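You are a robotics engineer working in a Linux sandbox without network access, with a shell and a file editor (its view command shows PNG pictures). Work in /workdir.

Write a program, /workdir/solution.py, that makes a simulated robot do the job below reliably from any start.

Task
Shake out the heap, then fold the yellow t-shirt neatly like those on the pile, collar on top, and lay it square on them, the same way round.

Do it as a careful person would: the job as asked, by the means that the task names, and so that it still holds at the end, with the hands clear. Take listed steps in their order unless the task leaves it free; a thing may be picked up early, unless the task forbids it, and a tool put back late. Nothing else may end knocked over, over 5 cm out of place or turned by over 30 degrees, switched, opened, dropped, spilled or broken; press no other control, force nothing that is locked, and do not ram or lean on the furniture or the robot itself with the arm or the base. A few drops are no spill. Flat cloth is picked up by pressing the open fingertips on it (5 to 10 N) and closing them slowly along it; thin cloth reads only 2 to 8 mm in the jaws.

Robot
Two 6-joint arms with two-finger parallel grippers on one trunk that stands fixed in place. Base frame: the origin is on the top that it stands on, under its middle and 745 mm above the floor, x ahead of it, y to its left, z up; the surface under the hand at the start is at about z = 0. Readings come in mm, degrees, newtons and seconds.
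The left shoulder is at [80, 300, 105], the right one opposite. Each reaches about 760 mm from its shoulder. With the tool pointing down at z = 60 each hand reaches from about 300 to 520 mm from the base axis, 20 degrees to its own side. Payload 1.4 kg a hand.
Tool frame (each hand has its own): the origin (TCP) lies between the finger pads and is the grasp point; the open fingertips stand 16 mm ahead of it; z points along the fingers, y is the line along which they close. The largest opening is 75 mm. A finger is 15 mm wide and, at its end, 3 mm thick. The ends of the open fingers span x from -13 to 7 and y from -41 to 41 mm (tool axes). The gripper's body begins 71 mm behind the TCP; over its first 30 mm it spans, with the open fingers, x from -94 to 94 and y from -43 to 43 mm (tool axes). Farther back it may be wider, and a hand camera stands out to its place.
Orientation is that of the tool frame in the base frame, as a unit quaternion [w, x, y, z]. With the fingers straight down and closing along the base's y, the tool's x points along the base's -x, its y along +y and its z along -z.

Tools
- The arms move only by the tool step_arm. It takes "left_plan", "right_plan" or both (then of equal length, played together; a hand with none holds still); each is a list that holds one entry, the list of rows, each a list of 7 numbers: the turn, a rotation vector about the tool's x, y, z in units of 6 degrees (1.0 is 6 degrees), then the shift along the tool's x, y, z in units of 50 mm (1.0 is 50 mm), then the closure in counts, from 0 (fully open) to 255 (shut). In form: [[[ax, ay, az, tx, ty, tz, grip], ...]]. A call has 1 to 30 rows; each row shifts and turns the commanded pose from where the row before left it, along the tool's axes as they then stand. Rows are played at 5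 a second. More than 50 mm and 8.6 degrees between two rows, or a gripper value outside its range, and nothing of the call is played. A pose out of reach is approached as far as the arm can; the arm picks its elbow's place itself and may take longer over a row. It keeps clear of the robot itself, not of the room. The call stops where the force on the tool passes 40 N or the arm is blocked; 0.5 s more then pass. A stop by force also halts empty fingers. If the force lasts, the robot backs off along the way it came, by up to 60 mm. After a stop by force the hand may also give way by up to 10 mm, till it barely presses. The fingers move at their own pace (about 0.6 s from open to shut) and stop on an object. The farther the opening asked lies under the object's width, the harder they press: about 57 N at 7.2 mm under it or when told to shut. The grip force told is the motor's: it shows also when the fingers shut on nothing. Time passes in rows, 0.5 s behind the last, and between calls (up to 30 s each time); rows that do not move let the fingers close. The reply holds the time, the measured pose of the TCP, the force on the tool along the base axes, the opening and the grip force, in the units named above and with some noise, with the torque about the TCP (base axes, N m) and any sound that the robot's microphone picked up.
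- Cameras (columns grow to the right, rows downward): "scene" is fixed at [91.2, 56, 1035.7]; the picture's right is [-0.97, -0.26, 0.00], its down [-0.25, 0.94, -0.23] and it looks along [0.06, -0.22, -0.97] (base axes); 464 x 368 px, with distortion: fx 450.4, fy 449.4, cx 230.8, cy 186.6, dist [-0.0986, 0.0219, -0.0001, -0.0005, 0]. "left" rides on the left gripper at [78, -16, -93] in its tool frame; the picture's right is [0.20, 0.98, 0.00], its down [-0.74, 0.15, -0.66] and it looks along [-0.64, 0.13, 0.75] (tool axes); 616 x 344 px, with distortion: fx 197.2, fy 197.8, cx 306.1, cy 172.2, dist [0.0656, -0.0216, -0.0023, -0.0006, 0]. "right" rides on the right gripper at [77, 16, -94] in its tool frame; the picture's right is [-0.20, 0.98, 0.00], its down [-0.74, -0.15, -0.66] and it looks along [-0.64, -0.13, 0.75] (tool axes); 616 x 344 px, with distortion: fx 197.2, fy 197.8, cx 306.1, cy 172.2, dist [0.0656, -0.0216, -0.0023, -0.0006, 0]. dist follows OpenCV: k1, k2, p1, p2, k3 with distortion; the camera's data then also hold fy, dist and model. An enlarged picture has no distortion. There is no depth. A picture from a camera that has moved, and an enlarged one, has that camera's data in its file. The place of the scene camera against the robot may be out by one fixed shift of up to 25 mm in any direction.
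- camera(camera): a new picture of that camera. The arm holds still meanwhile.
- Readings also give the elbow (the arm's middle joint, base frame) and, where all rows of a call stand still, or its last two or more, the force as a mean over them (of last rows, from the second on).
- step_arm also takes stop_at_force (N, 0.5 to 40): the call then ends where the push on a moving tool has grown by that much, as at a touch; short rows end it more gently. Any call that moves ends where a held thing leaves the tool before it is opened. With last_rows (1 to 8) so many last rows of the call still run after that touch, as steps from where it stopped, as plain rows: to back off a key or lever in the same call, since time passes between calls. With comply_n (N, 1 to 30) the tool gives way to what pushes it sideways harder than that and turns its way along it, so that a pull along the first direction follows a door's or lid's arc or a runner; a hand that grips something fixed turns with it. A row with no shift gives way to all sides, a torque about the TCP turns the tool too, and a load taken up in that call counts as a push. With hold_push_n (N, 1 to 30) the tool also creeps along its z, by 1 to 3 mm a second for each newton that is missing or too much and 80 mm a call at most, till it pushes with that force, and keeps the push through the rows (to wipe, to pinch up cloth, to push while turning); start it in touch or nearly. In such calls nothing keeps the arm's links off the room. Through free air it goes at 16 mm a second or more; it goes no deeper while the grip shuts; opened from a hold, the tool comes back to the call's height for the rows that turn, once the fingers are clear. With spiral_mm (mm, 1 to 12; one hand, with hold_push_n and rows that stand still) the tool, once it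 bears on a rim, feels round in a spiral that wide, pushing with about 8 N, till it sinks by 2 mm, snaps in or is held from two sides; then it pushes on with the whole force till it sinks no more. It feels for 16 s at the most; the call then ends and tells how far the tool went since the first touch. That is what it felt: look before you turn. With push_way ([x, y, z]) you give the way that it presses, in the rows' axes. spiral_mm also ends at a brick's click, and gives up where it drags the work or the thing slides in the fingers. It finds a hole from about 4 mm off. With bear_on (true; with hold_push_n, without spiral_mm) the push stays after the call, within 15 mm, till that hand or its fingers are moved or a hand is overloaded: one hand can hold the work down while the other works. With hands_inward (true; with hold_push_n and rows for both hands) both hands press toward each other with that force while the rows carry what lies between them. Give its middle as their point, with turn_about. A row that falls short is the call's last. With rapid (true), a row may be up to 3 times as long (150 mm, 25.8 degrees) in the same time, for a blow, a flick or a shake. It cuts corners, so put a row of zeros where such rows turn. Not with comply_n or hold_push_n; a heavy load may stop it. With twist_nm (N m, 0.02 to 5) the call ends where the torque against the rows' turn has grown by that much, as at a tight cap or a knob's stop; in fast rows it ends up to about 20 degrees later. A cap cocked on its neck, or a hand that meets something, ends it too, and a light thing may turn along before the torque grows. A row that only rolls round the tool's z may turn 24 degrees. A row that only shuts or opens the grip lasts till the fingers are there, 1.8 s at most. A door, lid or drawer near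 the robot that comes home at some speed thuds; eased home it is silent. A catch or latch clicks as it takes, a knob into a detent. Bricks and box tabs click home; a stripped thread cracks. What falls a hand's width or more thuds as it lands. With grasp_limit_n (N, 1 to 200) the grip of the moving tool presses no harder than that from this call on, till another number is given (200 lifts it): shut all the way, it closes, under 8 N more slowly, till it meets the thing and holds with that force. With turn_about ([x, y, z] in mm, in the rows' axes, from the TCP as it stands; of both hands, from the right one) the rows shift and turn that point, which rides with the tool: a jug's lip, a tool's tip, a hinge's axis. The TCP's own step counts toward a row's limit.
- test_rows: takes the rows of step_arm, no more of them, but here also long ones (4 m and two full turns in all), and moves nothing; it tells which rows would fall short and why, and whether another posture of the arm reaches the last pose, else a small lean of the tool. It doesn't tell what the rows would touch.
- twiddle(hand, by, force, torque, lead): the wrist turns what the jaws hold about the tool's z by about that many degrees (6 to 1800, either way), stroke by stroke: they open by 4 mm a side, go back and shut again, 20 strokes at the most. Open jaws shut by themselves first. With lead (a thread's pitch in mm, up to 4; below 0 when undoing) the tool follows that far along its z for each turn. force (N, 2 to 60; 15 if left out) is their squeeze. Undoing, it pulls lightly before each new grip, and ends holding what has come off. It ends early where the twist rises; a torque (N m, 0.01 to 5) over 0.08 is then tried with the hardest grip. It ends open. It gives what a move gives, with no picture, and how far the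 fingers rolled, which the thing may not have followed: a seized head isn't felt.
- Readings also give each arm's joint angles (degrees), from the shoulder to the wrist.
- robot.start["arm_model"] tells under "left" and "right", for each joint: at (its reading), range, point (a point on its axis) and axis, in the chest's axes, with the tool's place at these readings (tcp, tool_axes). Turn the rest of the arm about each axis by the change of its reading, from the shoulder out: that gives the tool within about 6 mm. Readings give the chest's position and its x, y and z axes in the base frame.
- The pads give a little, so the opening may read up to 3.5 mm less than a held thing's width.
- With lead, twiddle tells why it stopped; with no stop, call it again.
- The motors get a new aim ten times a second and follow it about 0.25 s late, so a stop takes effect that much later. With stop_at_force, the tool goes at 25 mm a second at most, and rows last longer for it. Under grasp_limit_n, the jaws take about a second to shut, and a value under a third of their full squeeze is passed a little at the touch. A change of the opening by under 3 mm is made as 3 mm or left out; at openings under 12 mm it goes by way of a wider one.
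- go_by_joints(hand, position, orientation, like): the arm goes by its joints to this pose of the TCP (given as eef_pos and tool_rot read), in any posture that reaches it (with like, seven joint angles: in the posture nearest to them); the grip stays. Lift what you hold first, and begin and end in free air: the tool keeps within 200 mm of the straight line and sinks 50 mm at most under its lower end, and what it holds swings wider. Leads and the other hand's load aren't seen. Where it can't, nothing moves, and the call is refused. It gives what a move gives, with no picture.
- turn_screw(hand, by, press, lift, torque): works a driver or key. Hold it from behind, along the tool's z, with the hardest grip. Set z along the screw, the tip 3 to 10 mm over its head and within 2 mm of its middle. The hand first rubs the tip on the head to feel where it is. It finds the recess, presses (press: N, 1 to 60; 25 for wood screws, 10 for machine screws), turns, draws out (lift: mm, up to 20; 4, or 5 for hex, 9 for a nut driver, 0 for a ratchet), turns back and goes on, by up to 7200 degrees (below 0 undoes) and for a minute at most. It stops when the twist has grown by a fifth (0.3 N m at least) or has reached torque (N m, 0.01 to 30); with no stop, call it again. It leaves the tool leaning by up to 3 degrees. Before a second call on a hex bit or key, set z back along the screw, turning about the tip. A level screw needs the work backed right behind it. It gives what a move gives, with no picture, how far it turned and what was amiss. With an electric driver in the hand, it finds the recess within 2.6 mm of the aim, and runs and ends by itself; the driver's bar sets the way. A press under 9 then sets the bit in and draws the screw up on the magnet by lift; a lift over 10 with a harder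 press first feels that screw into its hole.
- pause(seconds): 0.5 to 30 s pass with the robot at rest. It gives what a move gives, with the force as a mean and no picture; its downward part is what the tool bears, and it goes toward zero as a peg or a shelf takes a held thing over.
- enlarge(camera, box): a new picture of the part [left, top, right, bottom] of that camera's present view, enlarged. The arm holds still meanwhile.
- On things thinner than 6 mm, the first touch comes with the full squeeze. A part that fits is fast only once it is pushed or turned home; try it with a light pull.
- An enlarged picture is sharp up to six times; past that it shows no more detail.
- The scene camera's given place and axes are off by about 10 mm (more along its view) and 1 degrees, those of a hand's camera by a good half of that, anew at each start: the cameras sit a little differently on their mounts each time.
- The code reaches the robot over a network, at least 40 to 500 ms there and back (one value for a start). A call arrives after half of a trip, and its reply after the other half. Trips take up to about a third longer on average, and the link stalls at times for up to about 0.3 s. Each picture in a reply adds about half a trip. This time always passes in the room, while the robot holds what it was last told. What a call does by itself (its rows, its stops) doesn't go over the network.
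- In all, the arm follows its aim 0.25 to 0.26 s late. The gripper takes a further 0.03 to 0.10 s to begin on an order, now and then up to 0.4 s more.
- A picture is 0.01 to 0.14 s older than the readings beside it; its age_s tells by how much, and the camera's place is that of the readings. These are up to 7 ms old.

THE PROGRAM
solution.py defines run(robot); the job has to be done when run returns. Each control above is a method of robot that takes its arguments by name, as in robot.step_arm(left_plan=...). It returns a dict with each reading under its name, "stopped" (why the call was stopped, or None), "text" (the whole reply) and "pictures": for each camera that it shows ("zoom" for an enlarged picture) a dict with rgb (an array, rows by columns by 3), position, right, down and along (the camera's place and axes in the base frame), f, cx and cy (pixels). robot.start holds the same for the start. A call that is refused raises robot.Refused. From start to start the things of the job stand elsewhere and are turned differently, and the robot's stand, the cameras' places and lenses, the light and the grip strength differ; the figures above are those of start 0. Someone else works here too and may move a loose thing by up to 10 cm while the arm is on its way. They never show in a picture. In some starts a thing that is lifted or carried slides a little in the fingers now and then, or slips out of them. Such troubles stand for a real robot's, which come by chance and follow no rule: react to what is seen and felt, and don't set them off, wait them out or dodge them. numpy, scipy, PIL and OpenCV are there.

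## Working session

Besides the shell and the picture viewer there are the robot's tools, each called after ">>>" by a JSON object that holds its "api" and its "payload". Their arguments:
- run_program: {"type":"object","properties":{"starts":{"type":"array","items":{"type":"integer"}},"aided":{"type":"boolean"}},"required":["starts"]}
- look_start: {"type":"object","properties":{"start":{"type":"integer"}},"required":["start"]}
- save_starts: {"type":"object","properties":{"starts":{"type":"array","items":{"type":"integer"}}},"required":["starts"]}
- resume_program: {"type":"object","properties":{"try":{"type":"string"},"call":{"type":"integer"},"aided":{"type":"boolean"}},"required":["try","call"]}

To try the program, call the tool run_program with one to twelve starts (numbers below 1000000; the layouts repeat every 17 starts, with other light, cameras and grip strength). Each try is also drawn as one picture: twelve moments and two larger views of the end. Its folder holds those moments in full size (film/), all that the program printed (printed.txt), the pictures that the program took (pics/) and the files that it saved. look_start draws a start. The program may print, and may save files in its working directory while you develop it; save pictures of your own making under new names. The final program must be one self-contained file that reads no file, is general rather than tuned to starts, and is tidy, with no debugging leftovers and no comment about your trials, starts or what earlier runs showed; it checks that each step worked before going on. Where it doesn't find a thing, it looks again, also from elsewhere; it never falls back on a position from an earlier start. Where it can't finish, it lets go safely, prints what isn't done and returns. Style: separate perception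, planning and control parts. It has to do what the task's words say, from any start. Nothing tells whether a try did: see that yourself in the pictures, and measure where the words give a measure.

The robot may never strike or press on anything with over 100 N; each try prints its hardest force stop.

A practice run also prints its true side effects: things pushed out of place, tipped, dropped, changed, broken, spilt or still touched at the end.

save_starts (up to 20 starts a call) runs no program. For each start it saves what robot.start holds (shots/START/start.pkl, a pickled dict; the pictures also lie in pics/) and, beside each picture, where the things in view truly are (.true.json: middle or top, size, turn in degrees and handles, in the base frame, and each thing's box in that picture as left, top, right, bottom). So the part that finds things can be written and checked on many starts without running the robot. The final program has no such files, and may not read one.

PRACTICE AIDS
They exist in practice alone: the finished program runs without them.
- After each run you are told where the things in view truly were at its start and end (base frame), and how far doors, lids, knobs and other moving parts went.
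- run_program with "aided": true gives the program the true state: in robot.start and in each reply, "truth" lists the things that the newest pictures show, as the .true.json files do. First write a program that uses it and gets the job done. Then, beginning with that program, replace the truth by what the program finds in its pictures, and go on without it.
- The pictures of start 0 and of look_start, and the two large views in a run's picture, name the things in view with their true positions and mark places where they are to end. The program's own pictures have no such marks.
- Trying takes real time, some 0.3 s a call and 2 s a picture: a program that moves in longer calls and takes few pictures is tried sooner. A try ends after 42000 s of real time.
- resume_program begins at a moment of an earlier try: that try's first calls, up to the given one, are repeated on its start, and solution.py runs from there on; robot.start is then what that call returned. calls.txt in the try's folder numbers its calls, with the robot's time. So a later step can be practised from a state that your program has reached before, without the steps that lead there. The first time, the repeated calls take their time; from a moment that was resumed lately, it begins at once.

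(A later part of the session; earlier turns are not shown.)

View /workdir/tmp/a.png

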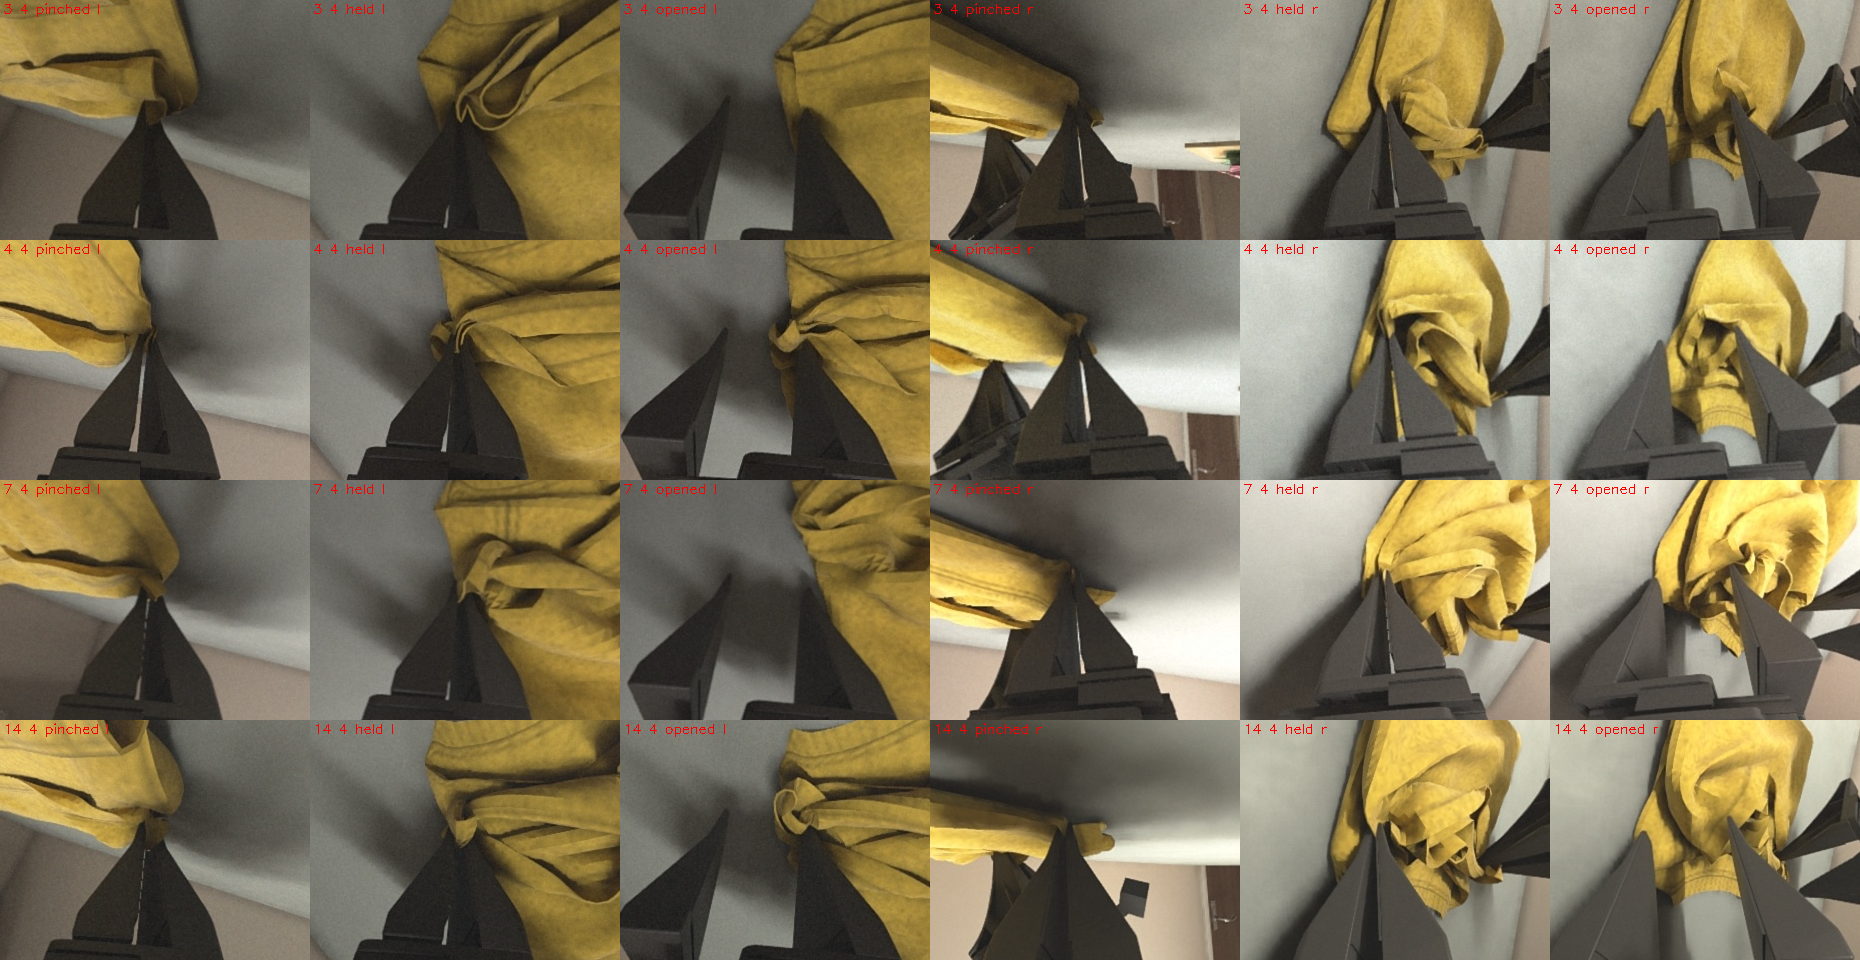

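```bash
cd /workdir && ls -la src tmp | head -120 && wc -l src/*.py
```

```text
src:
total 156
drwxr-xr-x 3 agent agent  4096 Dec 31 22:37 .
drwxr-xr-x 8 agent agent  4096 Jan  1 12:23 ..
drwxr-xr-x 2 agent agent  4096 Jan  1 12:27 __pycache__
-rw-r--r-- 1 agent agent  1490 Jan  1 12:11 a_head.py
-rw-r--r-- 1 agent agent  8503 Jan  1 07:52 b_sight.py
-rw-r--r-- 1 agent agent 18397 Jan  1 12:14 c_reach.py
-rw-r--r-- 1 agent agent  2205 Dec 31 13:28 ctl0.py
-rw-r--r-- 1 agent agent  8686 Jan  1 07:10 d_calib.py
-rw-r--r-- 1 agent agent  5132 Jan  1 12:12 dev.py
-rw-r--r-- 1 agent agent  6442 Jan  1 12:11 e_arms.py
-rw-r--r-- 1 agent agent  9604 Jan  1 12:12 f_station.py
-rw-r--r-- 1 agent agent  5334 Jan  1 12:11 g_shirt.py
-rw-r--r-- 1 agent agent  9316 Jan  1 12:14 h_moves.py
-rw-r--r-- 1 agent agent 24149 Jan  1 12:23 i_plans.py
-rw-r--r-- 1 agent agent 10991 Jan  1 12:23 j_job.py
-rw-r--r-- 1 agent agent  1318 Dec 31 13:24 kin.py
-rw-r--r-- 1 agent agent  2829 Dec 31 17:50 x_ops.py

tmp:
total 12428
drwxr-xr-x 37 agent agent    4096 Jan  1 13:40 .
drwxr-xr-x  8 agent agent    4096 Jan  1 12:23 ..
drwxr-xr-x  2 agent agent    4096 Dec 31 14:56 __pycache__
-rw-r--r--  1 agent agent 2539525 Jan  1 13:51 a.png
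-rw-r--r--  1 agent agent 1593759 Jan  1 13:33 b.png
-rw-r--r--  1 agent agent 5673310 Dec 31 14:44 body.pkl
-rw-r--r--  1 agent agent     433 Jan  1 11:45 brief.sh
-rw-r--r--  1 agent agent     618 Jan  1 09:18 build.py
-rw-r--r--  1 agent agent   97877 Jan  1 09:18 built.py
-rw-r--r--  1 agent agent    1213 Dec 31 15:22 c1.py
-rw-r--r--  1 agent agent     820 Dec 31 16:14 c10.py
-rw-r--r--  1 agent agent     945 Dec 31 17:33 c11.py
-rw-r--r--  1 agent agent    1320 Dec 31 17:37 c12.py
-rw-r--r--  1 agent agent     216 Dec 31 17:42 c13.py
-rw-r--r--  1 agent agent     550 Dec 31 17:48 c14.py
-rw-r--r--  1 agent agent     715 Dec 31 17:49 c15.py
-rw-r--r--  1 agent agent    1151 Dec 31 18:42 c16.py
-rw-r--r--  1 agent agent     310 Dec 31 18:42 c17.py
-rw-r--r--  1 agent agent    1464 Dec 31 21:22 c18.py
-rw-r--r--  1 agent agent     358 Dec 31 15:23 c2.py
-rw-r--r--  1 agent agent  384180 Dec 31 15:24 c3.pkl
-rw-r--r--  1 agent agent    3367 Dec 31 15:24 c3.py
-rw-r--r--  1 agent agent    1228 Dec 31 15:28 c4.py
-rw-r--r--  1 agent agent     696 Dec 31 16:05 c5.py
-rw-r--r--  1 agent agent    1051 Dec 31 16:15 c6.py
-rw-r--r--  1 agent agent     612 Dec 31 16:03 c7.py
-rw-r--r--  1 agent agent     560 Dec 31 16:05 c8.py
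-rw-r--r--  1 agent agent     570 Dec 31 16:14 c9.py
-rw-r--r--  1 agent agent     468 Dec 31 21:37 d1.py
-rw-r--r--  1 agent agent    1105 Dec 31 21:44 d2.py
-rw-r--r--  1 agent agent    1055 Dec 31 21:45 d3.py
-rw-r--r--  1 agent agent     557 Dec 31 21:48 d4.py
-rw-r--r--  1 agent agent     547 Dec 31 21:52 d5.py
-rw-r--r--  1 agent agent     389 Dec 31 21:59 d6.py
-rw-r--r--  1 agent agent    1007 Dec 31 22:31 d7.py
-rw-r--r--  1 agent agent     965 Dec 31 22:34 d8.py
-rw-r--r--  1 agent agent     756 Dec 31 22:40 d9.py
-rw-r--r--  1 agent agent    1275 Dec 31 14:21 dev_err.py
-rw-r--r--  1 agent agent     300 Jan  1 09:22 dry.sh
-rw-r--r--  1 agent agent     941 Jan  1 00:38 e1.py
-rw-r--r--  1 agent agent    1566 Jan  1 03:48 e10.py
-rw-r--r--  1 agent agent     822 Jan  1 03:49 e11.py
-rw-r--r--  1 agent agent     870 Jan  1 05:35 e12.py
-rw-r--r--  1 agent agent    2428 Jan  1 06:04 e13.py
-rw-r--r--  1 agent agent    2866 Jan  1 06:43 e14.py
-rw-r--r--  1 agent agent  245937 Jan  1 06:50 e14_1.pkl
-rw-r--r--  1 agent agent  104278 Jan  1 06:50 e14_10.pkl
-rw-r--r--  1 agent agent  202475 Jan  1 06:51 e14_11.pkl
-rw-r--r--  1 agent agent  167960 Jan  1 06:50 e14_12.pkl
-rw-r--r--  1 agent agent  154628 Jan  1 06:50 e14_13.pkl
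-rw-r--r--  1 agent agent  182200 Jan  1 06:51 e14_14.pkl
-rw-r--r--  1 agent agent  158977 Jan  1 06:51 e14_15.pkl
-rw-r--r--  1 agent agent  185580 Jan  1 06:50 e14_3.pkl
-rw-r--r--  1 agent agent  145699 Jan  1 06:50 e14_7.pkl
-rw-r--r--  1 agent agent  156601 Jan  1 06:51 e14_8.pkl
-rw-r--r--  1 agent agent  174373 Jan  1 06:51 e14_9.pkl
-rw-r--r--  1 agent agent     742 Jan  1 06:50 e15.py
-rw-r--r--  1 agent agent    1042 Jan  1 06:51 e16.py
-rw-r--r--  1 agent agent     984 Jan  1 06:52 e17.py
-rw-r--r--  1 agent agent    1545 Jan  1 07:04 e18.py
-rw-r--r--  1 agent agent     813 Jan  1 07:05 e19.py
-rw-r--r--  1 agent agent    1044 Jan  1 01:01 e2.py
-rw-r--r--  1 agent agent     308 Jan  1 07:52 e20.py
-rw-r--r--  1 agent agent     564 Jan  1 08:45 e21.py
-rw-r--r--  1 agent agent     787 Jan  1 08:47 e22.py
-rw-r--r--  1 agent agent     873 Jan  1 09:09 e23.py
-rw-r--r--  1 agent agent     432 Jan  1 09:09 e24.py
-rw-r--r--  1 agent agent     727 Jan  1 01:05 e3.py
-rw-r--r--  1 agent agent     792 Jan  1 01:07 e4.py
-rw-r--r--  1 agent agent    2282 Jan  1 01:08 e5.py
-rw-r--r--  1 agent agent     611 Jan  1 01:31 e6.py
-rw-r--r--  1 agent agent     693 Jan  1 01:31 e7.py
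-rw-r--r--  1 agent agent    1113 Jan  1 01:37 e8.py
-rw-r--r--  1 agent agent    1100 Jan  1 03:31 e9.py
-rw-r--r--  1 agent agent     290 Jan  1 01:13 ed.py
-rw-r--r--  1 agent agent    2594 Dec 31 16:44 err.txt
-rw-r--r--  1 agent agent     843 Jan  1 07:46 f1.py
-rw-r--r--  1 agent agent     475 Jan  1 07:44 f2.py
-rw-r--r--  1 agent agent    1013 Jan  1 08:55 f3.py
drwxr-xr-x  2 agent agent    4096 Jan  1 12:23 f_start0
drwxr-xr-x  2 agent agent    4096 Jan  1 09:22 f_start1
drwxr-xr-x  2 agent agent    4096 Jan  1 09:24 f_start10
drwxr-xr-x  2 agent agent    4096 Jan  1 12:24 f_start11
drwxr-xr-x  2 agent agent    4096 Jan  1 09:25 f_start12
drwxr-xr-x  2 agent agent    4096 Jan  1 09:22 f_start13
drwxr-xr-x  2 agent agent    4096 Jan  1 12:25 f_start14
drwxr-xr-x  2 agent agent    4096 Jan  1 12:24 f_start15
drwxr-xr-x  2 agent agent    4096 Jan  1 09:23 f_start16
drwxr-xr-x  2 agent agent    4096 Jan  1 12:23 f_start2
drwxr-xr-x  2 agent agent    4096 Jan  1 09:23 f_start20
drwxr-xr-x  2 agent agent    4096 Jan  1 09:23 f_start21
drwxr-xr-x  2 agent agent    4096 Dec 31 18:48 f_start22
drwxr-xr-x  2 agent agent    4096 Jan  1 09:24 f_start23
drwxr-xr-x  2 agent agent    4096 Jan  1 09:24 f_start24
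drwxr-xr-x  2 agent agent    4096 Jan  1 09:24 f_start26
drwxr-xr-x  2 agent agent    4096 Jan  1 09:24 f_start27
drwxr-xr-x  2 agent agent    4096 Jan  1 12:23 f_start3
drwxr-xr-x  2 agent agent    4096 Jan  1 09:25 f_start31
    65 src/a_head.py
   171 src/b_sight.py
   333 src/c_reach.py
    41 src/ctl0.py
   157 src/d_calib.py
    87 src/dev.py
   118 src/e_arms.py
   187 src/f_station.py
   108 src/g_shirt.py
   174 src/h_moves.py
   445 src/i_plans.py
   236 src/j_job.py
    30 src/kin.py
    38 src/x_ops.py
  2190 total
```

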